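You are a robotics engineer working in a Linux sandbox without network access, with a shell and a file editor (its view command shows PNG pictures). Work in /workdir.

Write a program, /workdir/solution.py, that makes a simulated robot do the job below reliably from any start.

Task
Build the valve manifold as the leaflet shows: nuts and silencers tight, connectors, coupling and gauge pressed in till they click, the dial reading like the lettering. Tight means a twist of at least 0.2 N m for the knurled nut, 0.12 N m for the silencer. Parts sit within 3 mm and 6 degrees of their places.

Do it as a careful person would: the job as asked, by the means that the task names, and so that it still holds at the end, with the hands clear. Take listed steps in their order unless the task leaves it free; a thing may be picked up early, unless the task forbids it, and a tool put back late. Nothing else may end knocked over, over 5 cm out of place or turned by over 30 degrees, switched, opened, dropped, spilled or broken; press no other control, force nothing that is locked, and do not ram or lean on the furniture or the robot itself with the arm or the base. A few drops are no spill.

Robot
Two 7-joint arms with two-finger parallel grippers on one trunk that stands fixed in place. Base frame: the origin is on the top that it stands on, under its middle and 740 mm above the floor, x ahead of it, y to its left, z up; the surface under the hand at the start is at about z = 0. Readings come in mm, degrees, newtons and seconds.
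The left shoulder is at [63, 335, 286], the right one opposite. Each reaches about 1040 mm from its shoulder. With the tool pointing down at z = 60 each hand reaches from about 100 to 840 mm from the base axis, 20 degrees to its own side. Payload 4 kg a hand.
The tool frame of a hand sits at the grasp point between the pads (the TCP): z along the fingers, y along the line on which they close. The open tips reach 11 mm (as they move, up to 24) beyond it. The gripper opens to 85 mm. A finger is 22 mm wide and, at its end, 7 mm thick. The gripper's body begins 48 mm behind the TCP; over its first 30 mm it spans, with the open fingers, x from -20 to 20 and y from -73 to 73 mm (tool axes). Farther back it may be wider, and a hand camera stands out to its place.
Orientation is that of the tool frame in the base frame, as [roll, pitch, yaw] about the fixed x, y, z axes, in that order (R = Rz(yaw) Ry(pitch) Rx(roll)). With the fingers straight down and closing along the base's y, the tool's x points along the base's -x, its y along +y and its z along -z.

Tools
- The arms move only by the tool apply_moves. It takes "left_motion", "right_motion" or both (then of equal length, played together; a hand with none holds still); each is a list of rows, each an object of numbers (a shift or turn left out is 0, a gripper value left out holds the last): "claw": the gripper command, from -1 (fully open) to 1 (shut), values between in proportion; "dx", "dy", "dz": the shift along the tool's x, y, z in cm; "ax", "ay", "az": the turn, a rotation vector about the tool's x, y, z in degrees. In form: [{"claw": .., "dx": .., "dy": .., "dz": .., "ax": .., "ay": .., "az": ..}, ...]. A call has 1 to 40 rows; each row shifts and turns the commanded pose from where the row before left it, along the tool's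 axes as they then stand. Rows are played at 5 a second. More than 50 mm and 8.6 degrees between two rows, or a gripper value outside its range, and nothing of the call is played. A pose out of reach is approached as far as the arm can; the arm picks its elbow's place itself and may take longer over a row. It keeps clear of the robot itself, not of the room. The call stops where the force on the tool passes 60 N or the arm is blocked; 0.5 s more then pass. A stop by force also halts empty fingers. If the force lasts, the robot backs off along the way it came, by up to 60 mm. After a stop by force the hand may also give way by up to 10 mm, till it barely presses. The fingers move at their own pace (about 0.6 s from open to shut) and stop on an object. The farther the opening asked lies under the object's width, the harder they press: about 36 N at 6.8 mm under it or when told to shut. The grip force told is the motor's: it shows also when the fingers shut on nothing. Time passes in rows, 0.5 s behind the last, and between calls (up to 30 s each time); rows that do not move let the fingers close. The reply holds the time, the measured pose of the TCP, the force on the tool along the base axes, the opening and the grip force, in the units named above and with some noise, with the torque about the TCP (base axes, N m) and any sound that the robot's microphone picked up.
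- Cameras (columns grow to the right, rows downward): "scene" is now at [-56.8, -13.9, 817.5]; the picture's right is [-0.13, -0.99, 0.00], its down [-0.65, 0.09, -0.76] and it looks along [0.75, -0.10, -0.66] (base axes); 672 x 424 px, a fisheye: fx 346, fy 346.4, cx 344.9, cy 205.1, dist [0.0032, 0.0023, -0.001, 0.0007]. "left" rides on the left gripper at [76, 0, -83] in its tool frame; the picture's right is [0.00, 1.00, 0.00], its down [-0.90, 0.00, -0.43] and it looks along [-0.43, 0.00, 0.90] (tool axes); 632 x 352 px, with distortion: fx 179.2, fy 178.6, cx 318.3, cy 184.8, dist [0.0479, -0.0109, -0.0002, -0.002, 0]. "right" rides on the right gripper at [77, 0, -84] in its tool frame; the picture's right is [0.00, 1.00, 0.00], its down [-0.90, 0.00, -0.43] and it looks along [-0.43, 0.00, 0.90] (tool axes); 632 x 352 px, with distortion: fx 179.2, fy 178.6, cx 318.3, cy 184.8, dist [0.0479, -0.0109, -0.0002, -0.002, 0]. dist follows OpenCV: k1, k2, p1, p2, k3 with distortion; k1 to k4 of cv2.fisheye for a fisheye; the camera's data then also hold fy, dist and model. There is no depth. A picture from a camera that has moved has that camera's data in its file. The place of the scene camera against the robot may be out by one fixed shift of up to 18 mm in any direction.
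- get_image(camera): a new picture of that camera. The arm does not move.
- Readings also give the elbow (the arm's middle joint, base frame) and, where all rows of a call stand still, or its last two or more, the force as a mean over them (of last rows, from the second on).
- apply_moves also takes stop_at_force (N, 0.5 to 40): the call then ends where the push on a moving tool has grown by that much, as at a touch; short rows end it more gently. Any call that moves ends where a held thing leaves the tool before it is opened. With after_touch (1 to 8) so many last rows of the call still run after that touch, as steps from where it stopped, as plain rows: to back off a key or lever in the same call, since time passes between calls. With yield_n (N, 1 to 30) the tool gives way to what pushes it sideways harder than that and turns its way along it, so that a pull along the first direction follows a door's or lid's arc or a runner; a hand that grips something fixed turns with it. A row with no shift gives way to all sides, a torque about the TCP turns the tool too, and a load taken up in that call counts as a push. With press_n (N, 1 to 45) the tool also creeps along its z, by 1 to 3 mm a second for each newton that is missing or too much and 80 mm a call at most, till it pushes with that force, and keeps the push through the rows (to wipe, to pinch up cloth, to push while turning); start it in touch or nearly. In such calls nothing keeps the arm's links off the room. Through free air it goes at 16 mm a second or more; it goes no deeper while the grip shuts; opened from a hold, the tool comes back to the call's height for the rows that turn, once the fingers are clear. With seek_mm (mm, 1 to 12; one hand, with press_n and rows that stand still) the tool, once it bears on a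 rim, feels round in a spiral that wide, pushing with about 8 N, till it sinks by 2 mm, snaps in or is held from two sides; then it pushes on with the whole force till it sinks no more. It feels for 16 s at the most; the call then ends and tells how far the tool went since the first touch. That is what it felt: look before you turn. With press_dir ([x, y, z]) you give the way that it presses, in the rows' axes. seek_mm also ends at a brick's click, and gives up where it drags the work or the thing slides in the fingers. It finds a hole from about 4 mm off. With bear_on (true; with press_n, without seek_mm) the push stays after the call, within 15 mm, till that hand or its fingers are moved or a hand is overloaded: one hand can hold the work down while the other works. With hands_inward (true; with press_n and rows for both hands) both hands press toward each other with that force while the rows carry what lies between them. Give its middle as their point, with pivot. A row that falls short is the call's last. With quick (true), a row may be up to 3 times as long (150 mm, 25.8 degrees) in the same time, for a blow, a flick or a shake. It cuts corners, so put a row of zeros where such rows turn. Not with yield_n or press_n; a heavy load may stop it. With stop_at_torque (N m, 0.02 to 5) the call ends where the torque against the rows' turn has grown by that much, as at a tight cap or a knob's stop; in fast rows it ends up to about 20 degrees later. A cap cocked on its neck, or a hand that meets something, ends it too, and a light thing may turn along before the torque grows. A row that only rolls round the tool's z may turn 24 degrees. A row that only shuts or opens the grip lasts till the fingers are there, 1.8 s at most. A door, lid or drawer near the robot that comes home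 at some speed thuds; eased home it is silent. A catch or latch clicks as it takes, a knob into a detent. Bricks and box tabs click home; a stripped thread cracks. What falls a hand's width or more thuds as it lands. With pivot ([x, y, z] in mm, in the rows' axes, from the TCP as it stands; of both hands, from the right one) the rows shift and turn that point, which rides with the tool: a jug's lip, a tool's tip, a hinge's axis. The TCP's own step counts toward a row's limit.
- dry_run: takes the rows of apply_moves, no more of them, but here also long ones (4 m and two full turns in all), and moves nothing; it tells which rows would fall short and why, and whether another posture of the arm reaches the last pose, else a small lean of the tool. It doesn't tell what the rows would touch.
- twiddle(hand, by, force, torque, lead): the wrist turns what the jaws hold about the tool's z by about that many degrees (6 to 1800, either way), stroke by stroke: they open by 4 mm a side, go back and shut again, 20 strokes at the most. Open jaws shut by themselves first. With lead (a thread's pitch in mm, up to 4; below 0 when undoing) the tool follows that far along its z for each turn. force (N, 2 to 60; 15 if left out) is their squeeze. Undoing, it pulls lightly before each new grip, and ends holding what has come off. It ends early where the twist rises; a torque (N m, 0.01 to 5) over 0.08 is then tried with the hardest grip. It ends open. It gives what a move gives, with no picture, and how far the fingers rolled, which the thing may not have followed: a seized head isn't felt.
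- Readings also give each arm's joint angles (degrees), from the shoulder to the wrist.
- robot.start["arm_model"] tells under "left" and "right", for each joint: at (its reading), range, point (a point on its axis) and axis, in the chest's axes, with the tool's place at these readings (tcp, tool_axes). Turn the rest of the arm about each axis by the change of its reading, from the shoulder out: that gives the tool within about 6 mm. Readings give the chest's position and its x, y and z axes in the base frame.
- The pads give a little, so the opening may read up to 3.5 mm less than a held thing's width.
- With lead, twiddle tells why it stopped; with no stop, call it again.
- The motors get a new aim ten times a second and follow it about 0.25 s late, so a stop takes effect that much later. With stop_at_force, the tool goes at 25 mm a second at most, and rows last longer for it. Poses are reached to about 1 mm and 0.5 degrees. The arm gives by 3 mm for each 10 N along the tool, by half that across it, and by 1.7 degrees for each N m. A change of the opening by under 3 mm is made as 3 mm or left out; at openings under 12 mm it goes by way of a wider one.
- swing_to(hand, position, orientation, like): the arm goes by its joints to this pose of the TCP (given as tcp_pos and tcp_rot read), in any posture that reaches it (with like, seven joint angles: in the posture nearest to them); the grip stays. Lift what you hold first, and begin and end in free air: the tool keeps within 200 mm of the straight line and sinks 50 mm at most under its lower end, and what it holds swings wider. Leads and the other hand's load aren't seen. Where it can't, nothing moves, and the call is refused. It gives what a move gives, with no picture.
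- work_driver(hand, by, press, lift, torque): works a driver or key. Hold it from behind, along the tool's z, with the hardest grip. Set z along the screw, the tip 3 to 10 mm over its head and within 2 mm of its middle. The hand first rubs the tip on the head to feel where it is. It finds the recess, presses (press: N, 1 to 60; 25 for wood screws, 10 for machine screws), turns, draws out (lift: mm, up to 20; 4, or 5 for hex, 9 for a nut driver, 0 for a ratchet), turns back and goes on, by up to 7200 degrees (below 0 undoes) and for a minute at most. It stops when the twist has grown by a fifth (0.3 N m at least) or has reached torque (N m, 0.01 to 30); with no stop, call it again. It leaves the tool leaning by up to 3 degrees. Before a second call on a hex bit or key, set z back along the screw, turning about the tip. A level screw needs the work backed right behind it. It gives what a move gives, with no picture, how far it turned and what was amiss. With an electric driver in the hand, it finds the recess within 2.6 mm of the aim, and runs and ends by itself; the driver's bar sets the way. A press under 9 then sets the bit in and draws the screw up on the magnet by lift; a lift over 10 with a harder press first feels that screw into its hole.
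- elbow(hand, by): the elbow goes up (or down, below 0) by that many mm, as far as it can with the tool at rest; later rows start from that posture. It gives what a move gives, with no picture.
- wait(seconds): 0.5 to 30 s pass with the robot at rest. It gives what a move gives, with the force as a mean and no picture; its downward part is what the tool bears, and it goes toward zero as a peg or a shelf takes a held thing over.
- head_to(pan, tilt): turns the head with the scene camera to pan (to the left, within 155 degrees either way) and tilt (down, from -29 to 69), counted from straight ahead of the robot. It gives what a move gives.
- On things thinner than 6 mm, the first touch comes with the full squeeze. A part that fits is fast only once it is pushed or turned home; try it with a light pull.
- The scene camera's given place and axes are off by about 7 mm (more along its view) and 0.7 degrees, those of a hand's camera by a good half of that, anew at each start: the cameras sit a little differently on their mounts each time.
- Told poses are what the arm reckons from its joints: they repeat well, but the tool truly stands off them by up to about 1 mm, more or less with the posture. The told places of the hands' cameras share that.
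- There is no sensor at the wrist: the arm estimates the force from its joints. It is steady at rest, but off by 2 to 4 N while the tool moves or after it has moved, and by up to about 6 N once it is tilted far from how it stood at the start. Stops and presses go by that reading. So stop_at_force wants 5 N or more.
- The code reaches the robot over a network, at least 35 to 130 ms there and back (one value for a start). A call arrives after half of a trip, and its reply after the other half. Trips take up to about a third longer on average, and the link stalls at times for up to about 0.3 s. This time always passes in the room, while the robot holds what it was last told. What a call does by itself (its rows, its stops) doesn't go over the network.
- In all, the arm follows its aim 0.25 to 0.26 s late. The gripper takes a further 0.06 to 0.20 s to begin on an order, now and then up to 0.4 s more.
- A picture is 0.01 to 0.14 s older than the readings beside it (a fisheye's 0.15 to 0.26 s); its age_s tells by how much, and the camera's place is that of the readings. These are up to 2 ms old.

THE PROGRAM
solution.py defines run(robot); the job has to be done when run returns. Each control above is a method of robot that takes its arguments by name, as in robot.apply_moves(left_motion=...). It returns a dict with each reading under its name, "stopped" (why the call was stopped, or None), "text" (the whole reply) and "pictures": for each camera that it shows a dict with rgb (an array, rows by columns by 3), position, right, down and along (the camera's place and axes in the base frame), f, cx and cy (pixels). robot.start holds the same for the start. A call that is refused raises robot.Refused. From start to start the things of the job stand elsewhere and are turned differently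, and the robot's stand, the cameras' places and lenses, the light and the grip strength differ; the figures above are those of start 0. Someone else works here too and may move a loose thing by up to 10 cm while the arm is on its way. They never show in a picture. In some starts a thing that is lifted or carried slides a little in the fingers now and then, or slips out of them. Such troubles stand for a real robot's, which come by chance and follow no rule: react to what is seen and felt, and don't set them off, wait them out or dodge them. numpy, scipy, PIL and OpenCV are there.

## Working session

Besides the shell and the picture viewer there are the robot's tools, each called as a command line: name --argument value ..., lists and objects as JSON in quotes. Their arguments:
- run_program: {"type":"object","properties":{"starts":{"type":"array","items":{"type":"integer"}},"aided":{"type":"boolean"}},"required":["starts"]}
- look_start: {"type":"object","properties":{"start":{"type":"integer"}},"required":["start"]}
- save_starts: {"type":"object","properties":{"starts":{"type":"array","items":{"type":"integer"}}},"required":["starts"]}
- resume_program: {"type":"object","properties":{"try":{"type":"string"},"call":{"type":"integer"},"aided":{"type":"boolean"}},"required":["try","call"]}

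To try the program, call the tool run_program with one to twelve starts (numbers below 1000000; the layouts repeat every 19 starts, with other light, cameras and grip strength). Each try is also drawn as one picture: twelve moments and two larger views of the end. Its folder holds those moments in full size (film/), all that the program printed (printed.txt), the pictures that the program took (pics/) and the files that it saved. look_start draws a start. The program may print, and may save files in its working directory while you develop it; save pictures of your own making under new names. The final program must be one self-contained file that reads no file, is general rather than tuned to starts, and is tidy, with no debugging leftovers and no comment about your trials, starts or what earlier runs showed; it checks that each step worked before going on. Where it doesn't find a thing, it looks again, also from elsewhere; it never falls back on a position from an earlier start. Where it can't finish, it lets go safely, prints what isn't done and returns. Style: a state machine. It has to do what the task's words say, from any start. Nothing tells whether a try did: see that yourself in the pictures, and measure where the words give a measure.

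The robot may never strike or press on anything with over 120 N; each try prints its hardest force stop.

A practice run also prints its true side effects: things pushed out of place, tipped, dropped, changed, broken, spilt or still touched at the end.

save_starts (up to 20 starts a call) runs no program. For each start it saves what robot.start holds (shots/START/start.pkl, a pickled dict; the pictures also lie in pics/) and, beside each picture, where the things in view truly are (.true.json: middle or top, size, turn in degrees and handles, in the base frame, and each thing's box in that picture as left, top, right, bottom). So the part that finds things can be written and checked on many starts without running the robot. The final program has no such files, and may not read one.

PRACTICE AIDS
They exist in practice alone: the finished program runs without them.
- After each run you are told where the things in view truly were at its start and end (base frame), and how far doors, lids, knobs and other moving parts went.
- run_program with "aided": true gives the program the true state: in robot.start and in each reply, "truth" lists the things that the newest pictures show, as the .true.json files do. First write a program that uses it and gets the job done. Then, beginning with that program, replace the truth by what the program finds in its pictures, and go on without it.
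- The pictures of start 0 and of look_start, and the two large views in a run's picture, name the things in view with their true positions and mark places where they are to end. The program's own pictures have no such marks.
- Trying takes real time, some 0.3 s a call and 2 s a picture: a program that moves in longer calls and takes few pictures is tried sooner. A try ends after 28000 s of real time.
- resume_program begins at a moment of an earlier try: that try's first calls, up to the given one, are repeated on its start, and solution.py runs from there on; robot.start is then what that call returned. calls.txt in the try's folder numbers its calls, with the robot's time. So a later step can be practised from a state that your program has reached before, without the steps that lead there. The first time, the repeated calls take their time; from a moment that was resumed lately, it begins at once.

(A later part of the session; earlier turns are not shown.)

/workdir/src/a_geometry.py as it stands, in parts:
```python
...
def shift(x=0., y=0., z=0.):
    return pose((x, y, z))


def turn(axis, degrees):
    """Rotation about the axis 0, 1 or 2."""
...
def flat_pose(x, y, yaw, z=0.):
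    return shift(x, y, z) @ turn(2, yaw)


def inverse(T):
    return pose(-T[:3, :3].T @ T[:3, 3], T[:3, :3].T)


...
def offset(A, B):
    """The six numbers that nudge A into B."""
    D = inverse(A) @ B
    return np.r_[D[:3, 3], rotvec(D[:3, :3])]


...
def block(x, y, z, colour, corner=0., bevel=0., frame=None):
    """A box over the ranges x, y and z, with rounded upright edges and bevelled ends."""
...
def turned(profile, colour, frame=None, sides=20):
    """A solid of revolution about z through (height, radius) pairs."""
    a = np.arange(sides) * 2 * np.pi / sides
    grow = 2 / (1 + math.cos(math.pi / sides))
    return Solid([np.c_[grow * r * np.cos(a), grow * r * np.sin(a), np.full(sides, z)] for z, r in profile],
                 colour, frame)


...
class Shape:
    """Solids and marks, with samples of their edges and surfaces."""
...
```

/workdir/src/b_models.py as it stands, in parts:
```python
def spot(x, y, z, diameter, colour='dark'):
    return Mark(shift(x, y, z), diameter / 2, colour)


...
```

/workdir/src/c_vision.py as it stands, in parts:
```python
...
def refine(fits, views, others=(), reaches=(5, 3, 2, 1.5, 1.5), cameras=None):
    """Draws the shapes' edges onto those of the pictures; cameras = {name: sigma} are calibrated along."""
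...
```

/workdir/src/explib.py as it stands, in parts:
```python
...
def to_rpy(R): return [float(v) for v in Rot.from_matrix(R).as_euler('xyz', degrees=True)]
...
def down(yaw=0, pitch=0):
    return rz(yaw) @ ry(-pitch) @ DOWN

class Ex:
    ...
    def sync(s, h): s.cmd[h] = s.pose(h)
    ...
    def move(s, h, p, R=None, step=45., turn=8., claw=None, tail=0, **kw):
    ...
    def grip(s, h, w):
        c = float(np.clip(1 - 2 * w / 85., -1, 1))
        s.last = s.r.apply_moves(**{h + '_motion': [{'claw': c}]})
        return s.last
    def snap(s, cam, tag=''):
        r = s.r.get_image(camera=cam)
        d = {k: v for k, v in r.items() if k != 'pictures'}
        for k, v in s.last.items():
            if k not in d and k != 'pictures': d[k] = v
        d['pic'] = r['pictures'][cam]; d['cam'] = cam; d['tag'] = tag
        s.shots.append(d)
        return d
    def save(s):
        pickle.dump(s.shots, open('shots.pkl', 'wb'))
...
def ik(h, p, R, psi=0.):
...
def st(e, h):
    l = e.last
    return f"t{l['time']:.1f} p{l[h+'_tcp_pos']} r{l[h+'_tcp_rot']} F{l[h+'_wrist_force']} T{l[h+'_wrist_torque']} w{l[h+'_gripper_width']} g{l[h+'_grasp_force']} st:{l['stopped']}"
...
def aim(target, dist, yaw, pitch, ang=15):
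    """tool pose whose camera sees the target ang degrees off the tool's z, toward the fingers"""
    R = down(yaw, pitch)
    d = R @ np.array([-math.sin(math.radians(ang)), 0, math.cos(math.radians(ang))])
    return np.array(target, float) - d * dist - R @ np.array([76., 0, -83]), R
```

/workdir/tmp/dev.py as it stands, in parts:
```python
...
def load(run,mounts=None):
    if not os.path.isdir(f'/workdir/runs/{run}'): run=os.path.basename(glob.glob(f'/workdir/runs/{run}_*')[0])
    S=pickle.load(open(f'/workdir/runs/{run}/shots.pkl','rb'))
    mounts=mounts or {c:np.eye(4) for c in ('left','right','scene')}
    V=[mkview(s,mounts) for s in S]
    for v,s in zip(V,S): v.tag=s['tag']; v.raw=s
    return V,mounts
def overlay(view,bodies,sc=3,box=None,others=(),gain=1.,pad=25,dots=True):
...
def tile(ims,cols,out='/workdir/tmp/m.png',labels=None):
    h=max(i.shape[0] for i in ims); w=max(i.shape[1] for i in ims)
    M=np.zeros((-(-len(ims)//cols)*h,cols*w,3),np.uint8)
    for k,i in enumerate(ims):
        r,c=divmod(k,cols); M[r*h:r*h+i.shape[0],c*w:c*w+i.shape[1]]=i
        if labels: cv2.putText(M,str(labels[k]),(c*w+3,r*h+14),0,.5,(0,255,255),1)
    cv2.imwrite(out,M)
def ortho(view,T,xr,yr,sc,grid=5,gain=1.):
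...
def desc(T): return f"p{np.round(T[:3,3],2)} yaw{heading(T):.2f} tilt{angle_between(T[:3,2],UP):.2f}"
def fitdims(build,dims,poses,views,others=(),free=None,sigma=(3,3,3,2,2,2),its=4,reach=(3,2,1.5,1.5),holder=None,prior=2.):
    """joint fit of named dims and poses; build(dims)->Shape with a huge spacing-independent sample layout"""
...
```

View /workdir/tmp/m.png

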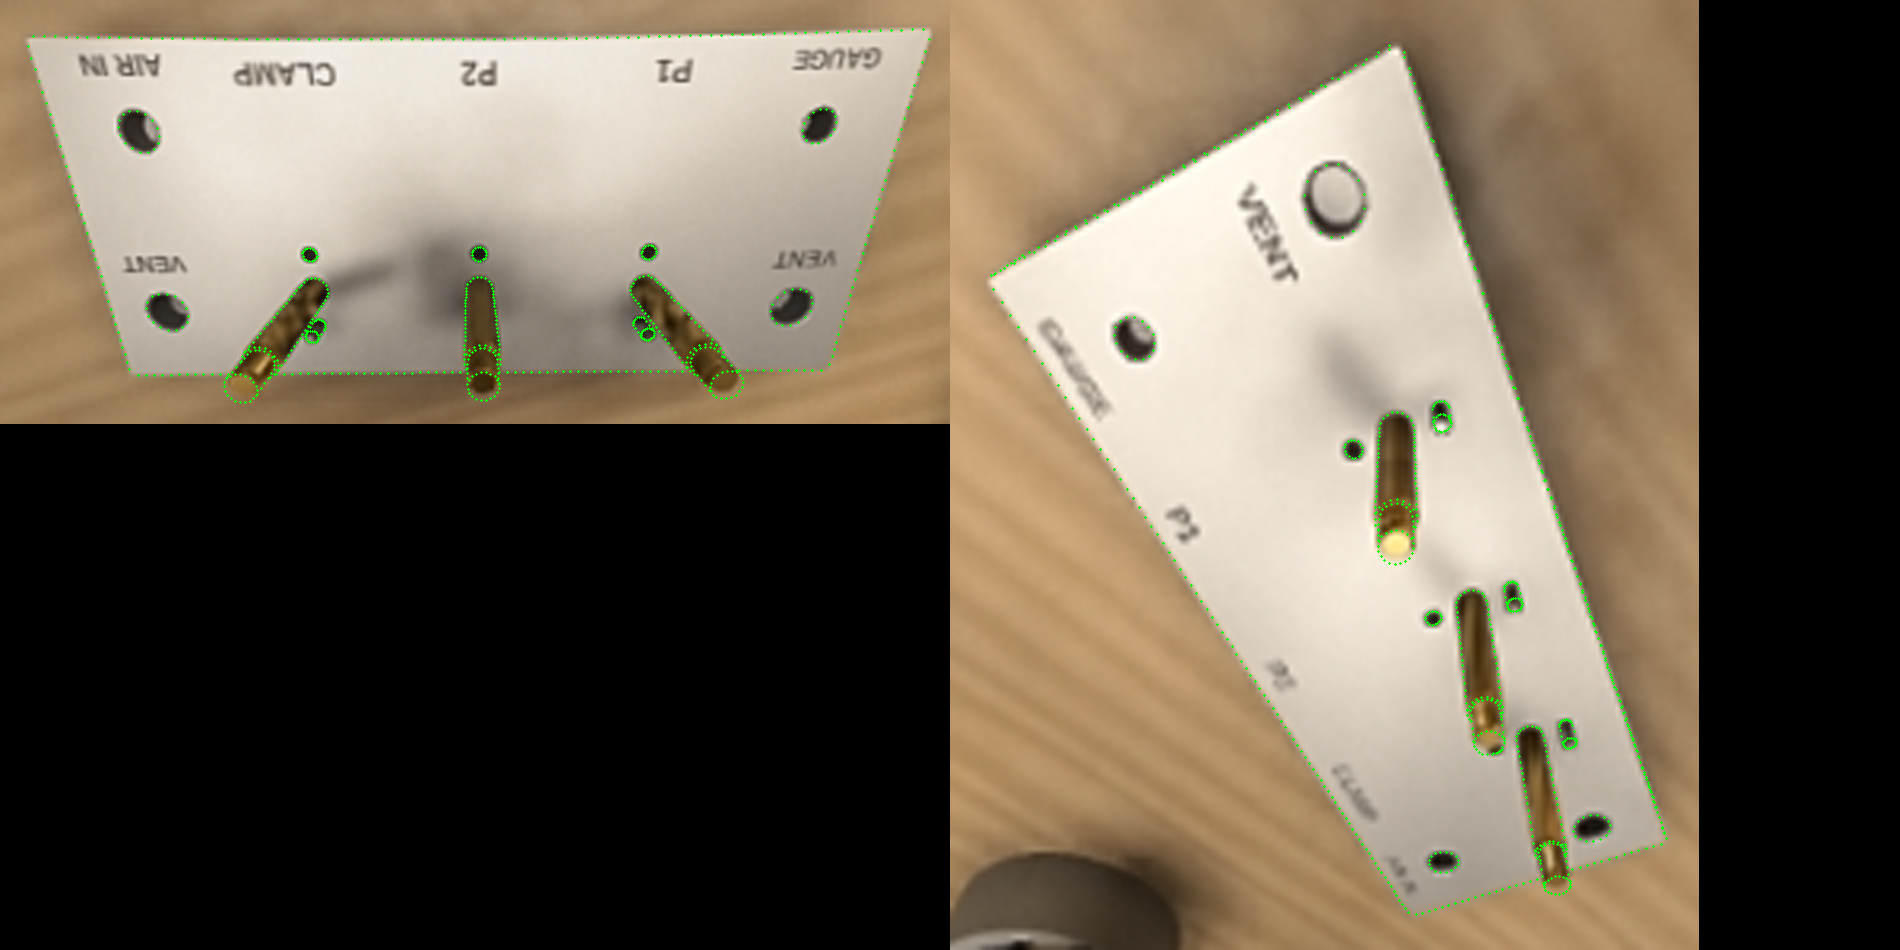

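```bash
cd /workdir; cat > tmp/c2.py <<'E'
exec(open('/workdir/tmp/dev.py').read())
V,M=load('004')
PT=26
PLATE=Shape([block((-130,130),(-55,55),(0,PT),'alu',corner=1)]
   + [turned([(PT,4.6),(83,4.6)],'brass',shift(x,22)) for x in (-58,0,58)]+ [turned([(83,3.9),(97,3.9)],'brass',shift(x,22)) for x in (-58,0,58)],
   [spot(x,30,PT,14) for x in (-111,111)]+[spot(-105,-30,PT,9.8),spot(105,-30,PT,12)]+[spot(x,9,PT,5) for x in (-58,0,58)],spacing=3)
for arm,vs in (('left',V[:8]),('right',V[8:16])):
    f=Fit(PLATE,flat_pose(235,35,-106.6),[5,5,.5,1,1,3])
    refine([f],vs,reaches=(8,6,4,3,2,1.5,1.5,1.5),cameras={arm:[4,4,4,.5,.5,.5]})
    print(arm,desc(f.pose),offset(np.eye(4),M[arm]))
pickle.dump(M,open('tmp/m004.pkl','wb'))
A=flat_pose(306,339,-108); B=flat_pose(297,-324,-86)
ims=[ortho(V[18],A@shift(z=25),(-110,110),(-125,155),3,10,1.5),ortho(V[25],B@shift(z=25),(-110,110),(-110,170),3,10,1.3),ortho(V[24],B@shift(z=25),(-110,110),(-110,170),3,10,1.3)]
tile(ims,3)
E
python3 tmp/c2.py
```

```text
left p[234.97  35.74  -0.02] yaw-106.61 tilt0.12 [-0.4   0.84  0.35  0.06 -0.2   0.12]
right p[236.42  35.99   0.33] yaw-106.51 tilt0.04 [-1.84 -1.7   0.84  0.05  0.09  0.15]
```

View /workdir/tmp/m.png

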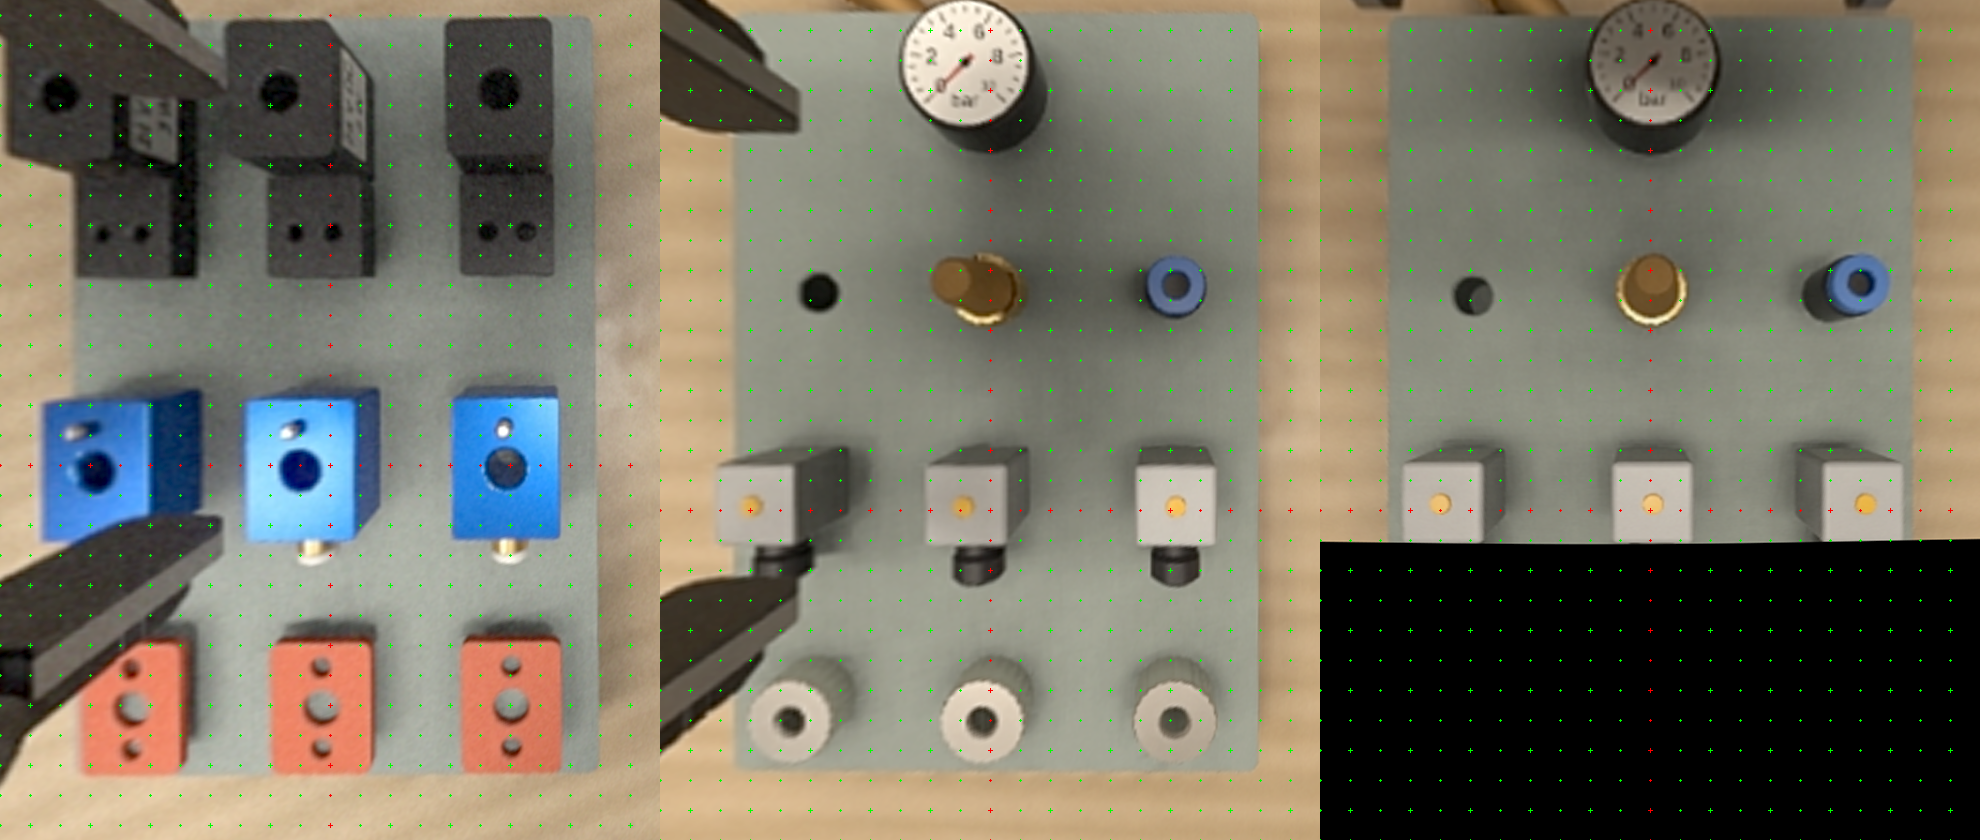

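```bash
cd /workdir; cat > tmp/c3.py <<'E'
exec(open('/workdir/tmp/dev.py').read())
V,M=load('004',pickle.load(open('tmp/m004.pkl','rb')))
A=flat_pose(306,339,-108)@shift(1.5,24); B=flat_pose(297,-324,-86)@shift(2,40)
VA=V[16:23]; VB=V[23:30]
def seal(d): return Shape([block((-d['w'],d['w']),(d['y0'],d['y1']),(0,4),'red',corner=3)],[spot(0,0,4,d['d']),spot(0,d['ya'],4,d['da']),spot(0,d['yb'],4,d['db'])],spacing=1.5)
sS,pS,_=fitdims(seal,dict(w=16,y0=-21,y1=21,d=11,ya=13,da=6,yb=-13,db=6),[A@shift(x,-102,29) for x in(-61,0,61)],VA,its=6,reach=(4,3,2,1.5))
FR=turn(0,90)
def body(d): return Shape([block((-d['w'],d['w']),(d['y0'],d['y1']),(0,d['h']),'blue',corner=1.5),turned([(d['h'],2),(d['hp'],2)],'steel',shift(0,d['yp'])),turned([(0,d['r']),(d['l'],d['r'])],'brass',shift(0,d['y0'],d['zc'])@FR)],[spot(0,0,d['h'],d['d'])],spacing=1.5)
sB,pB,_=fitdims(body,dict(w=16,y0=-21,y1=21,h=22,hp=29,yp=12,r=5,l=10,zc=11,d=12),[A@shift(x,-25,22) for x in(-61,0,61)],VA,its=6,reach=(4,3,2,1.5),sigma=(3,3,.3,2,2,2))
def coil(d): return Shape([block((-d['w'],d['w']),(d['y0'],d['y1']),(0,d['h']),'black',corner=3),block((-d['w2'],d['w2']),(d['y2'],d['y0']),(0,d['h2']),'black',corner=1.5)],[spot(0,0,d['h'],d['d'])]+[spot(s*d['px'],d['py'],d['h2'],d['pd']) for s in (-1,1)],spacing=1.5)
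sC,pC,_=fitdims(coil,dict(w=15,y0=-19,y1=21,h=32,w2=14,y2=-49,h2=12,d=11,px=6,py=-35,pd=5),[A@shift(x,88,22) for x in(-61,0,61)],VA,its=8,reach=(5,4,3,2,1.5),sigma=(3,3,.3,2,2,2))
PA=[(sS,p) for p in pS]+[(sB,p) for p in pB]+[(sC,p) for p in pC]
def tray(d): return Shape([block((-d['w'],d['w']),(-d['l'],d['l']),(0,d['h']),'tray',corner=3)],spacing=4)
sT,pT,_=fitdims(tray,dict(w=88,l=128,h=22),[A],VA,PA,its=6,reach=(6,4,3,2,1.5),sigma=(3,3,.3,1,1,2))
for s,p in PA: print(desc(inverse(pT[0])@p))
def nut(d): return Shape([turned([(0,d['r']),(d['h'],d['r'])],'steel')],[spot(0,0,d['h'],d['d'])],spacing=1.5)
sN,pN,_=fitdims(nut,dict(r=12.5,h=13,d=9),[B@shift(x,-106,22) for x in(-61,0,61)],VB,its=6,reach=(4,3,2,1.5),sigma=(3,3,.3,2,2,2))
def conn(d): return Shape([block((-d['w'],d['w']),(-d['l'],d['l']),(0,d['h']),'grey',corner=2,bevel=.8),turned([(0,d['r0']),(d['l0'],d['r0'])],'black',shift(0,-d['l'],d['zc'])@FR),turned([(d['l0'],d['r']),(d['l1'],d['r'])],'black',shift(0,-d['l'],d['zc'])@FR),turned([(d['h'],3),(d['h']+1,3)],'amber',shift(0,d['ly']))],spacing=1.5)
sK,pK,_=fitdims(conn,dict(w=12,l=12,h=26,r0=7,l0=6,r=8,l1=14,zc=13,ly=0),[B@shift(x,-34,22) for x in(-61,0,61)],VB,its=8,reach=(5,4,3,2,1.5),sigma=(3,3,.3,2,2,2))
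def sil(d): return Shape([turned([(0,d['r']),(d['h'],d['r'])],'brass'),turned([(d['h'],d['r1']),(d['h2'],d['r2'])],'bronze')],spacing=1.5)
sL,pL,_=fitdims(sil,dict(r=11.3,h=10,r1=9,r2=6,h2=34),[B@shift(0,32,22)],VB,its=8,reach=(5,4,3,2,1.5),sigma=(3,3,.3,2,2,2))
def cpl(d): return Shape([turned([(0,d['r']),(d['h'],d['r'])],'black'),turned([(d['h'],d['r1']),(d['h2'],d['r1'])],'blue')],[spot(0,0,d['h2'],d['d'])],spacing=1.5)
sP,pP,_=fitdims(cpl,dict(r=9,h=20,r1=8.5,h2=26,d=8),[B@shift(58,32,22)],VB,its=8,reach=(5,4,3,2,1.5),sigma=(3,3,.3,2,2,2))
def gau(d): return Shape([turned([(d['h0'],d['r']),(d['h'],d['r'])],'black')],[spot(0,0,d['h'],d['d'])],spacing=1.5)
sG,pG,_=fitdims(gau,dict(r=20,h0=0,h=20,d=36),[B@shift(0,98,22)],VB,its=8,reach=(6,5,4,3,2,1.5),sigma=(3,3,.3,2,2,2),prior=4)
PB=[(sN,p) for p in pN]+[(sK,p) for p in pK]+[(sL,pL[0]),(sP,pP[0]),(sG,pG[0])]
def trayb(d): return Shape([block((-d['w'],d['w']),(-d['l'],d['l']),(0,d['h']),'tray',corner=3)],[spot(d['x'],d['y'],d['h'],d['d'])],spacing=4)
sU,pU,_=fitdims(trayb,dict(w=88,l=128,h=22,x=-61,y=32,d=13),[B],VB,PB,its=6,reach=(6,4,3,2,1.5),sigma=(3,3,.3,1,1,2))
for s,p in PB: print(desc(inverse(pU[0])@p))
tile([overlay(V[i],P,980,'auto',gain=1.5,pad=8) for i,P in ((18,PA),(22,PA),(26,PB),(29,PB))],2)
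E
python3 tmp/c3.py | grep -v "^    "
```

```text
w=15.98(0.07) y0=-20.85(0.40) y1=22.05(0.22) d=10.46(0.29) ya=13.25(0.24) da=6.37(0.23) yb=-13.25(0.25) db=5.85(0.25) | med r 0.53
w=15.39(0.07) y0=-20.97(0.22) y1=21.36(0.21) h=21.78(0.16) hp=28.60(0.36) yp=11.81(0.24) r=4.62(0.27) l=9.27(0.49) zc=10.96(0.58) d=11.91(0.26) | med r 0.76
w=14.51(0.06) y0=-17.96(0.15) y1=19.62(0.14) h=31.38(0.14) w2=14.06(0.09) y2=-49.19(0.16) h2=12.05(0.17) d=10.18(0.20) px=5.78(0.15) py=-35.68(0.18) pd=4.05(0.18) | med r 0.48
w=88.67(0.17) l=129.19(0.15) h=21.40(0.25) | med r 0.21
p[ -61.22 -100.93   28.86] yaw-0.21 tilt1.05
p[  0.82 -99.66  30.37] yaw0.45 tilt2.39
p[ 61.47 -99.77  30.42] yaw-0.63 tilt1.49
p[-60.04 -22.45  22.37] yaw-0.38 tilt0.60
p[ -0.32 -22.06  22.45] yaw-1.33 tilt2.34
p[ 60.46 -21.83  22.97] yaw-0.48 tilt2.67
p[-59.97  90.44  21.83] yaw-0.99 tilt0.99
p[-0.63 90.26 21.31] yaw0.01 tilt0.79
p[60.13 90.17 22.07] yaw0.47 tilt3.77
r=12.46(0.08) h=13.02(0.23) d=8.47(0.31) | med r 0.99
w=11.85(0.08) l=12.09(0.09) h=26.32(0.21) r0=7.10(0.17) l0=4.74(0.16) r=7.24(0.11) l1=14.77(0.31) zc=13.12(0.28) ly=0.69(0.20) | med r 0.74
r=10.73(0.10) h=10.62(0.35) r1=9.65(0.09) r2=5.71(0.16) h2=34.81(0.39) | med r 0.69
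r=9.17(0.06) h=19.49(0.29) r1=8.38(0.06) h2=23.68(0.23) d=7.77(0.17) | med r 0.38
r=19.84(0.08) h0=-0.64(0.40) h=20.64(0.33) d=35.29(0.16) | med r 0.81
w=87.97(0.05) l=128.85(0.15) h=21.65(0.25) x=-61.75(0.27) y=32.99(0.34) d=13.12(0.38) | med r 0.34
p[ -61.28 -104.09   21.9 ] yaw-0.05 tilt0.76
p[  -0.2  -104.44   22.11] yaw0.04 tilt0.81
p[  61.01 -104.58   22.35] yaw-0.02 tilt0.93
p[-61.91 -32.39  21.95] yaw0.26 tilt0.81
p[ -1.32 -32.75  21.72] yaw-0.14 tilt1.58
p[ 60.64 -32.06  22.65] yaw-1.61 tilt1.19
p[-0.59 33.45 22.09] yaw0.26 tilt1.19
p[59.02 33.41 22.22] yaw-0.01 tilt0.31
p[-0.21 99.07 22.25] yaw0.05 tilt0.33
```

View /workdir/tmp/m.png

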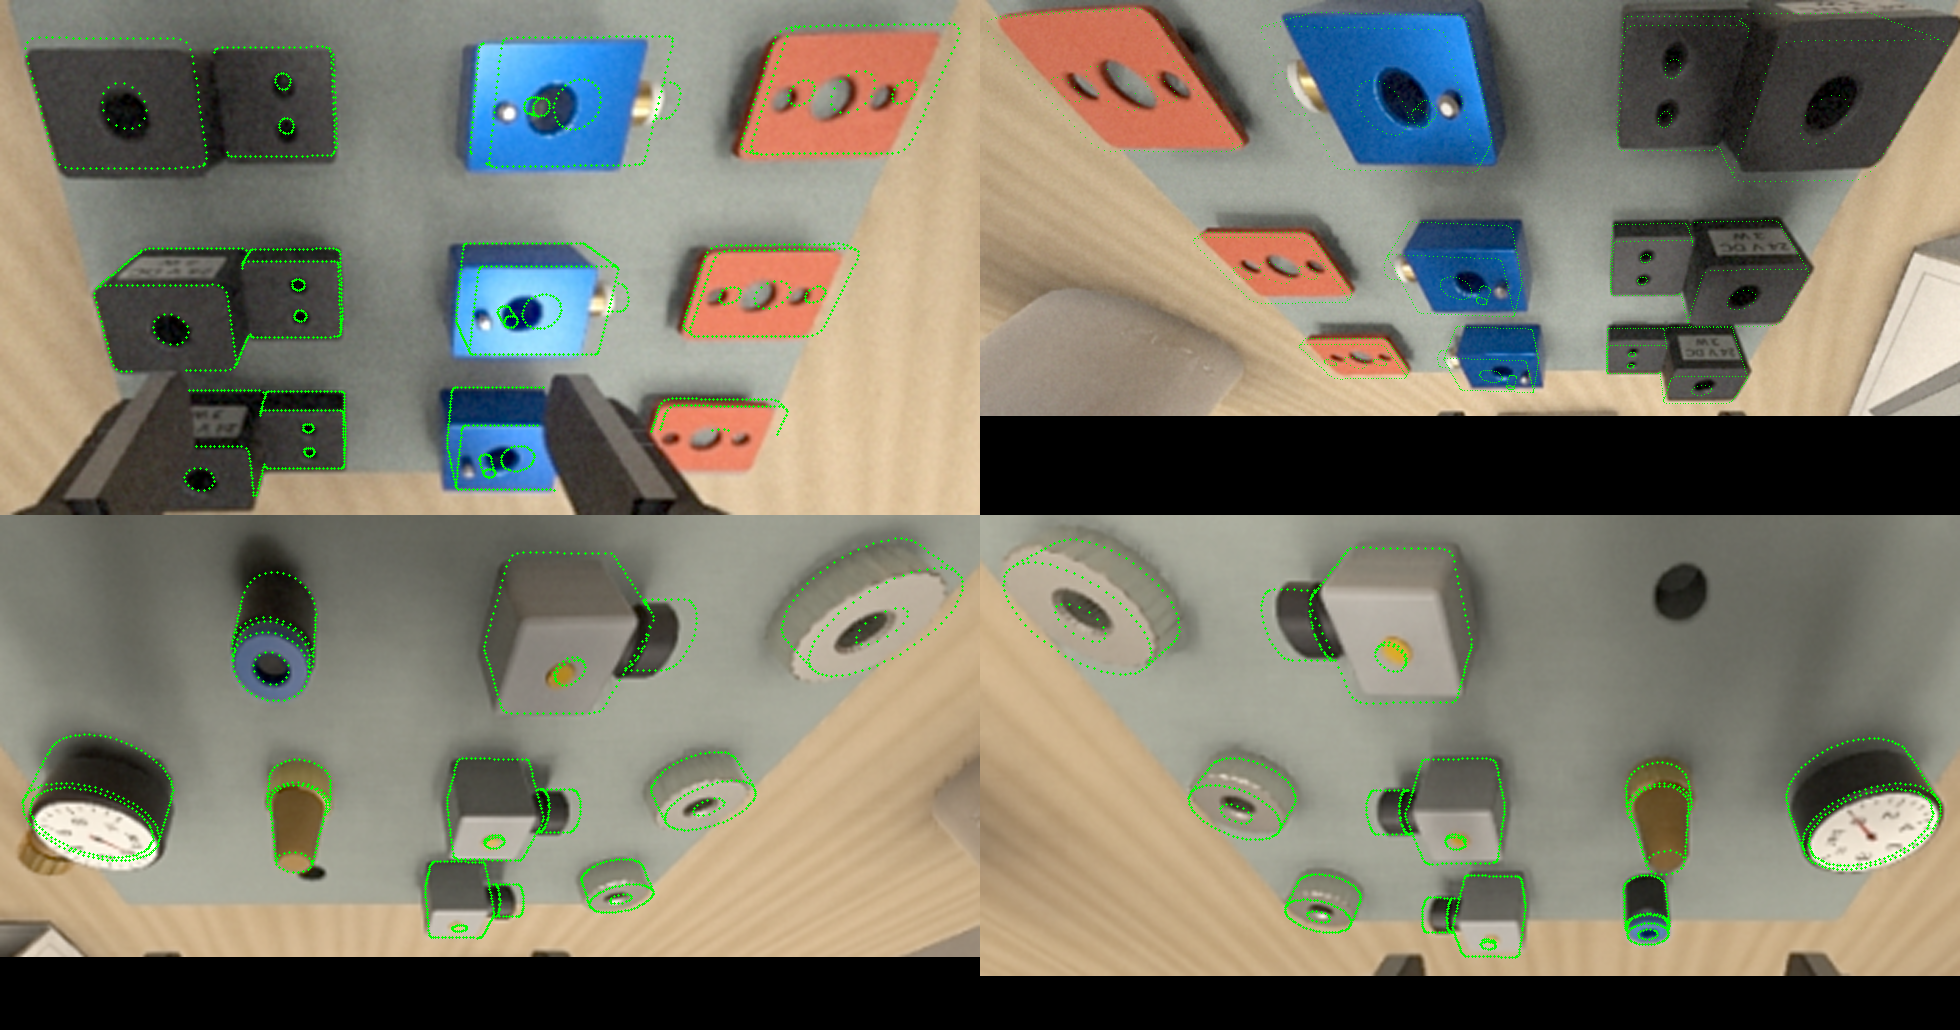

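```bash
cd /workdir; sed -i 's/A@shift(x,-102,29)/A@shift(x,-98.5,29)/; s/A@shift(x,-25,22)/A@shift(x,-18.5,22)/; s/A@shift(x,88,22)/A@shift(x,89.5,22)/; s/VA=V\[16:23\]/VA=[V[i] for i in (16,17,22)]/; s/dict(r=12.5,h=13,d=9),\[B@shift(x,-106,22)/dict(r=12.5,h=11,d=8),[B@shift(x,-105.5,22)/; s/dict(w=12,l=12,h=26,r0=7,l0=6,r=8,l1=14,zc=13,ly=0),\[B@shift(x,-34,22)/dict(w=12,l=12,h=26,r0=6,l0=4,r=7,l1=12,zc=13,ly=0),[B@shift(x,-32.5,22)/; s/(18,PA),(22,PA)/(17,PA),(22,PA)/; s/its=[68]/its=12/' tmp/c3.py; python3 tmp/c3.py | grep -v "^    "
```

```text
w=15.62(0.05) y0=-21.10(0.17) y1=20.57(0.16) d=10.43(0.22) ya=13.34(0.23) da=6.01(0.22) yb=-12.96(0.23) db=5.47(0.27) | med r 0.56
w=15.77(0.06) y0=-21.05(0.14) y1=20.59(0.12) h=20.56(0.18) hp=30.38(0.52) yp=13.11(0.16) r=4.62(0.16) l=9.30(0.22) zc=12.34(0.35) d=12.45(0.15) | med r 0.53
w=14.51(0.16) y0=-18.50(0.28) y1=21.35(0.36) h=34.21(0.33) w2=12.99(0.10) y2=-49.91(0.31) h2=12.11(0.27) d=10.39(0.35) px=5.82(0.29) py=-32.92(0.39) pd=2.68(0.42) | med r 0.59
w=88.16(0.42) l=128.81(0.75) h=21.21(0.79) | med r 0.23
p[-61.01 -99.08  26.62] yaw0.39 tilt1.18
p[  1.63 -98.81  26.9 ] yaw0.41 tilt1.43
p[ 59.64 -98.37  29.62] yaw0.22 tilt3.97
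p[-59.31 -18.54  21.65] yaw0.18 tilt1.18
p[ -1.12 -18.37  21.8 ] yaw0.40 tilt0.96
p[ 59.94 -18.47  21.8 ] yaw-0.84 tilt2.23
p[-59.79  89.14  22.38] yaw0.16 tilt2.32
p[ 2.1  89.11 22.65] yaw-1.56 tilt2.76
p[61.16 89.09 22.72] yaw0.54 tilt1.98
r=13.02(0.04) h=11.51(0.17) d=9.75(0.14) | med r 0.44
w=11.83(0.05) l=12.04(0.05) h=25.07(0.17) r0=6.73(0.16) l0=4.46(0.13) r=7.33(0.07) l1=13.13(0.13) zc=13.78(0.20) ly=-0.29(0.12) | med r 0.39
r=10.72(0.09) h=10.78(0.34) r1=9.83(0.09) r2=5.52(0.13) h2=34.95(0.35) | med r 0.6
r=9.18(0.06) h=19.40(0.29) r1=8.34(0.06) h2=23.68(0.23) d=7.76(0.17) | med r 0.38
r=19.85(0.08) h0=-0.72(0.40) h=20.74(0.33) d=35.17(0.16) | med r 0.79
w=87.96(0.05) l=128.87(0.15) h=21.65(0.25) x=-61.80(0.27) y=32.92(0.32) d=13.14(0.37) | med r 0.33
p[ -62.59 -103.26   21.61] yaw-0.30 tilt0.60
p[  -1.64 -103.3    21.74] yaw-0.08 tilt0.62
p[  59.38 -103.24   22.12] yaw0.26 tilt0.90
p[-62.66 -30.33  21.53] yaw0.10 tilt0.66
p[ -1.54 -30.3   21.84] yaw-0.09 tilt0.68
p[ 58.9  -30.47  22.1 ] yaw0.36 tilt0.93
p[-0.68 33.5  22.03] yaw0.24 tilt1.51
p[59.01 33.44 22.24] yaw0.08 tilt0.24
p[-0.26 99.07 22.26] yaw0.12 tilt0.56
```

View /workdir/tmp/m.png

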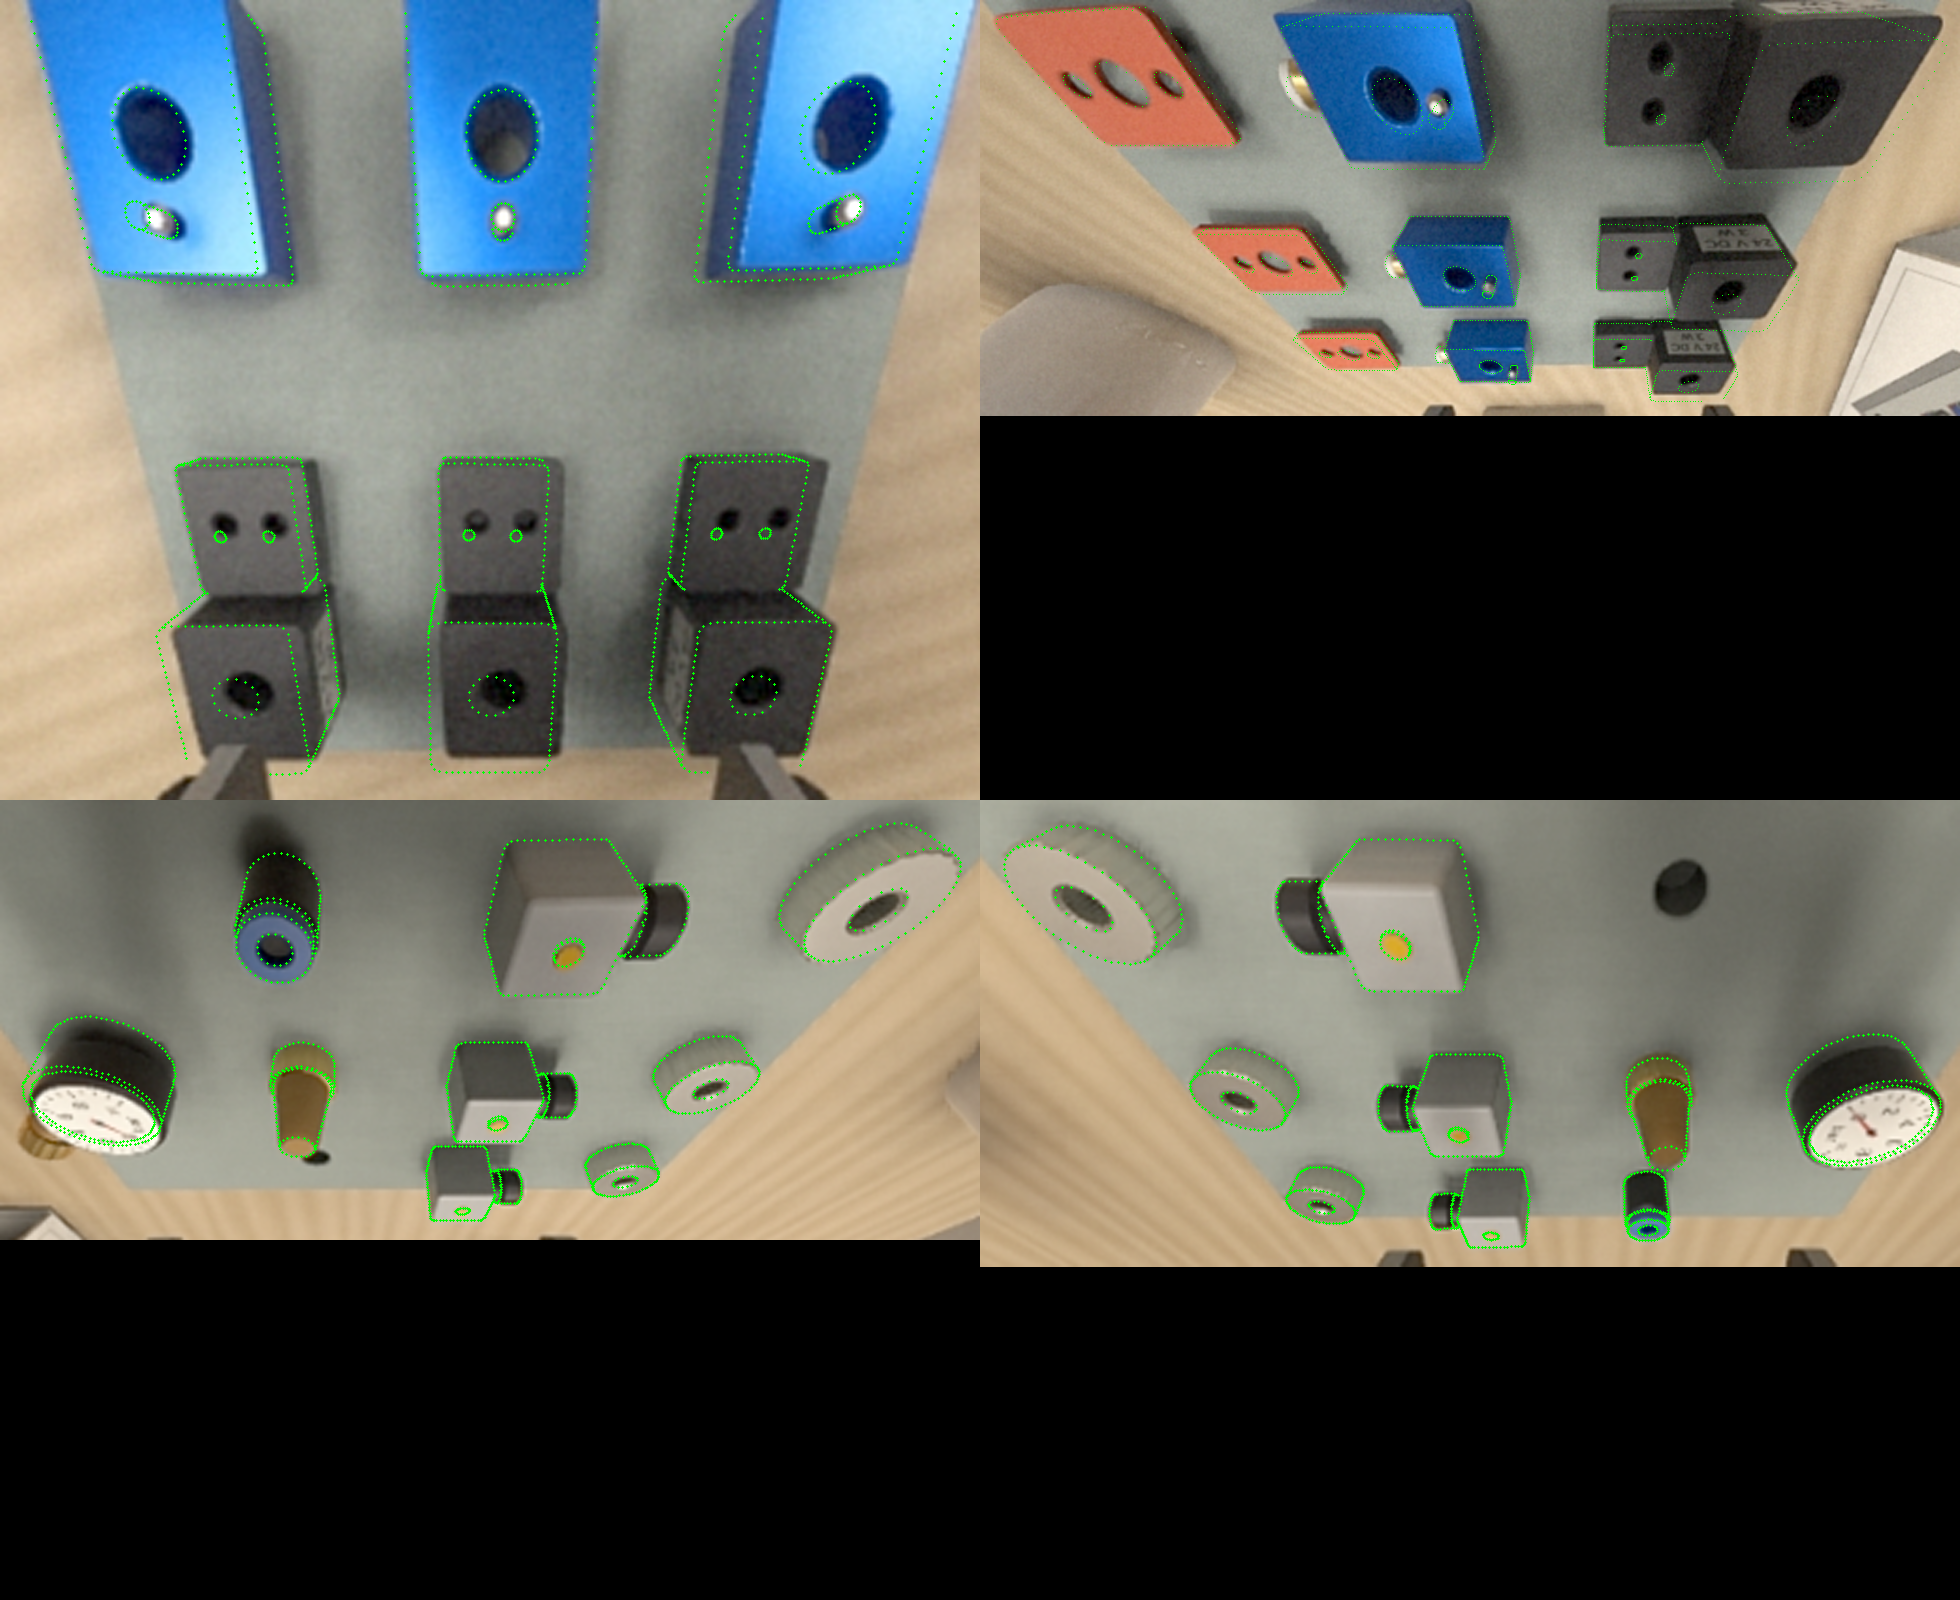

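```bash
cd /workdir; cat >> src/explib.py <<'E'
def P(T, x, y, z):
    c, s = math.cos(math.radians(T[2])), math.sin(math.radians(T[2]))
    return np.array([T[0] + c * x - s * y, T[1] + s * x + c * y, z])
def extra(r):
    return ' | '.join(l for l in r['text'].split('\n') if not l.startswith(('left_', 'right_', 'chest', 'head pan', 'time')))
def qswing(e, h, p, R):
    e.last = e.r.swing_to(hand=h, position=[float(v) for v in p], orientation=to_rpy(R), like=ik(h, p, R)); e.cmd[h] = (np.array(p, float), R)
def call(e, h, tag, rows, **kw):
    e.last = e.r.apply_moves(**{h + '_motion': rows}, **kw); print(tag, st(e, h), extra(e.last)); e.sync(h)
def pick(e, h, p, R, w, hold=None, up=120):
    qswing(e, h, p + [0, 0, up], R); e.grip(h, w + 20)
    e.move(h, p + [0, 0, 30]); e.move(h, p, step=12, tail=1); a = e.last[h + '_gripper_width']
    e.grip(h, hold or 0); print('pick open', a, st(e, h), extra(e.last))
    e.move(h, p + [0, 0, 25], step=10); e.move(h, p + [0, 0, up])
def show(e, h, tag, views=((90, 65), (130, 75))):
    o = 'left' if h == 'right' else 'right'; s = 1 if h == 'right' else -1
    back = e.cmd[o]
    c = np.array([300, -s * 60, 230.])
    qswing(e, h, c, down(s * 170 if h == 'right' else 0)); e.move(h, c, tail=1); e.snap(h, tag + ' own')
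    for yaw, pitch in views:
        p, R = aim(c + [0, 0, -30], 190, -s * yaw, pitch, 0)
        qswing(e, o, p, R); e.move(o, p, tail=1); e.snap(o, tag)
    qswing(e, o, *back)
E
cat > src/e3.py <<'E'

def run(robot):
    e = Ex(robot)
    PL = {'left': (234.97, 35.74, -106.61), 'right': (236.42, 35.99, -106.51)}
    B = (297, -324, -86); B = tuple(P(B, 0.5, 41.8, 0)[:2]) + (-86,)
    qswing(e, 'left', [350, 400, 280], down(-40))
    h = 'right'
    c = np.array([300, -60, 230.])
    qswing(e, h, c, down(90))
    p, R = aim(c + [0, 0, 50], 230, -90, 75, 0); qswing(e, 'left', p, R)
    for w in (85, 45, 20):
        e.grip(h, w); print(w, st(e, h)); e.move(h, c, tail=1); e.snap('left', f'front {w}'); e.snap(h, f'own {w}')
    qswing(e, h, c, down(180)); e.move(h, c, tail=1); e.snap('left', 'side')
    qswing(e, h, c, down(-90)); e.move(h, c, tail=1); e.snap('left', 'back')
    qswing(e, 'left', [350, 400, 280], down(-40))
    # silencer
    pick(e, h, P(B, 0, 33, 22 + 2 + 24), down(184), 22)
    show(e, h, 'silencer')
    p = P(PL[h], 111, 30, 26 + 2 + 24); R = down(163.5)
    qswing(e, h, p + [0, 0, 110], R); e.move(h, p + [0, 0, 16], tail=1); e.snap(h, 'over vent'); print(st(e, h))
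    e.move(h, p + [0, 0, -1], step=3, stop_at_force=8); print('touch', st(e, h), extra(e.last)); e.sync(h)
    call(e, h, 'press', [{'dx': 0.}] * 5, press_n=8); e.snap(h, 'pressed')
    for k in range(3):
        e.last = robot.twiddle(hand=h, by=1080, force=15, torque=0.2, lead=1.3); print('twiddle', st(e, h), extra(e.last), e.last[h + '_joint angles']); e.sync(h)
        e.snap(h, 'twiddled')
    e.move(h, e.cmd[h][0] + [0, 0, 120], tail=1); e.snap(h, 'after')
    qswing(e, h, [350, -400, 280], down(40))
    e.save()
E
cat src/explib.py src/e3.py > solution.py
```

```text
(no output)
```

run_program --starts '[16]'

```text
start 16: the program ran to its end; ended at 150 s after 54 calls; force stops 0; side effects: none; picture: runs/005_start16/film.png
truly, at the start (base frame, mm): valve manifold middle [235.0, 35.0, 49.0], turned -107.0 degrees; seal plate middle [253.0, 420.0, 31.0], turned -108.0 degrees; valve body middle [325.0, 397.0, 37.0], turned -108.0 degrees; solenoid coil middle [418.0, 368.0, 38.0], turned -108.0 degrees; seal plate middle [235.0, 362.0, 31.0], turned -108.0 degrees; valve body middle [306.0, 339.0, 37.0], turned -108.0 degrees; solenoid coil middle [400.0, 310.0, 38.0], turned -108.0 degrees; seal plate middle [216.0, 304.0, 31.0], turned -108.0 degrees; valve body middle [288.0, 281.0, 37.0], turned -108.0 degrees; solenoid coil middle [381.0, 252.0, 38.0], turned -108.0 degrees; knurled nut middle [227.0, -267.0, 29.0], turned -176.0 degrees; coil connector middle [293.0, -263.0, 31.0], turned -86.0 degrees; knurled nut middle [231.0, -328.0, 29.0], turned -176.0 degrees; coil connector middle [297.0, -324.0, 31.0], turned -86.0 degrees; knurled nut middle [235.0, -389.0, 29.0], turned -176.0 degrees; coil connector middle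 [301.0, -384.0, 31.0], turned -86.0 degrees
truly, at the end (base frame, mm): valve manifold middle [215.0, 35.0, 49.0], turned -115.0 degrees; seal plate middle [253.0, 420.0, 31.0], turned -108.0 degrees; valve body middle [325.0, 397.0, 37.0], turned -108.0 degrees; solenoid coil middle [418.0, 368.0, 38.0], turned -108.0 degrees; seal plate middle [235.0, 362.0, 31.0], turned -108.0 degrees; valve body middle [306.0, 339.0, 37.0], turned -108.0 degrees; solenoid coil middle [400.0, 310.0, 38.0], turned -108.0 degrees; seal plate middle [216.0, 304.0, 31.0], turned -108.0 degrees; valve body middle [288.0, 281.0, 37.0], turned -108.0 degrees; solenoid coil middle [381.0, 252.0, 38.0], turned -108.0 degrees; knurled nut middle [227.0, -267.0, 29.0], turned -176.0 degrees; coil connector middle [293.0, -263.0, 31.0], turned -86.0 degrees; knurled nut middle [231.0, -328.0, 29.0], turned -176.0 degrees; coil connector middle [297.0, -324.0, 31.0], turned -86.0 degrees; knurled nut middle [235.0, -389.0, 29.0], turned -176.0 degrees; coil connector middle [301.0, -384.0, 31.0], turned -86.0 degrees
85 t35.1 p[300.0, -59.9, 230.3] r[-180.0, -0.2, -89.7] F[-0.5, -0.3, -0.5] T[0.16, -0.07, -0.02] w85.1 g0.0 st:None
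45 t37.4 p[300.0, -59.9, 230.3] r[-180.0, -0.2, -90.2] F[-0.2, -0.5, -0.3] T[0.19, -0.01, 0.0] w45.1 g0.1 st:None
20 t39.6 p[300.0, -59.9, 230.2] r[-180.0, -0.2, -90.2] F[-0.1, -0.5, -0.3] T[0.2, 0.0, 0.0] w20.0 g0.0 st:None
pick open 42.0 t65.8 p[371.3, -319.3, 48.1] r[180.0, -0.1, 4.1] F[-0.7, 1.1, -0.2] T[-0.08, -0.15, 0.0] w22.9 g38.0 st:None right joints allow a turn about the tool's z of: [250.0, -250.0]
t91.2 p[233.6, -79.8, 67.9] r[179.9, 0.0, -16.3] F[-0.9, 0.1, -0.6] T[-0.13, -0.16, -0.07] w22.9 g37.6 st:None
  stopped stopped in row 5 (right hand): the force on the tool changed by as much as was asked; the commanded pose now lies on the row's line, as far along as the tool got err [ 0.2 -0.6  8.7]
touch t92.8 p[233.8, -79.6, 59.7] r[-179.9, 0.1, -16.3] F[-0.6, -0.2, -2.1] T[0.05, -0.18, -0.08] w22.9 g38.4 st:stopped in row 5 (right hand): the force on the tool changed by as much as was asked; the commanded pose now lies on the row's line, as far along as the tool got right joints allow a turn about the tool's z of: [170.0, -320.0] | stopped in row 5 (right hand): the force on the tool changed by as much as was asked; the commanded pose now lies on the row's line, as far along as the tool got
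press t94.4 p[233.8, -79.5, 59.7] r[-180.0, 0.1, -16.3] F[-1.6, -3.7, 8.8] T[0.0, -0.17, -0.05] w22.9 g37.5 st:None right joints allow a turn about the tool's z of: [170.0, -320.0]
twiddle t138.4 p[233.2, -80.3, 98.7] r[-179.9, -0.4, 13.8] F[0.0, -1.7, -1.3] T[0.07, -0.25, -0.14] w85.1 g0.0 st:the force on the tool changed by as much as was asked; the commanded pose is now the measured one stopped: the force on the tool changed by as much as was asked; the commanded pose is now the measured one | fingers rolled: 150.0 | strokes: 2 [51.0, 20.4, -5.2, 129.7, 4.0, 29.7, -45.6]
twiddle t141.2 p[232.7, -80.0, 98.7] r[-179.9, -0.4, 14.0] F[-1.0, -1.2, -0.3] T[0.31, -0.1, -0.01] w0.0 g30.3 st:the jaws are shut, and hold nothing fingers rolled: 0.0 | strokes: 0 | stopped: the jaws are shut, and hold nothing [51.1, 20.4, -5.2, 129.7, 4.0, 29.6, -45.6]
twiddle t143.4 p[232.7, -80.0, 98.7] r[-179.9, -0.4, 14.0] F[-1.0, -1.3, -0.4] T[0.31, -0.1, -0.01] w0.0 g30.5 st:the jaws are shut, and hold nothing fingers rolled: 0.0 | strokes: 0 | stopped: the jaws are shut, and hold nothing [51.1, 20.4, -5.2, 129.7, 4.0, 29.6, -45.6]
```

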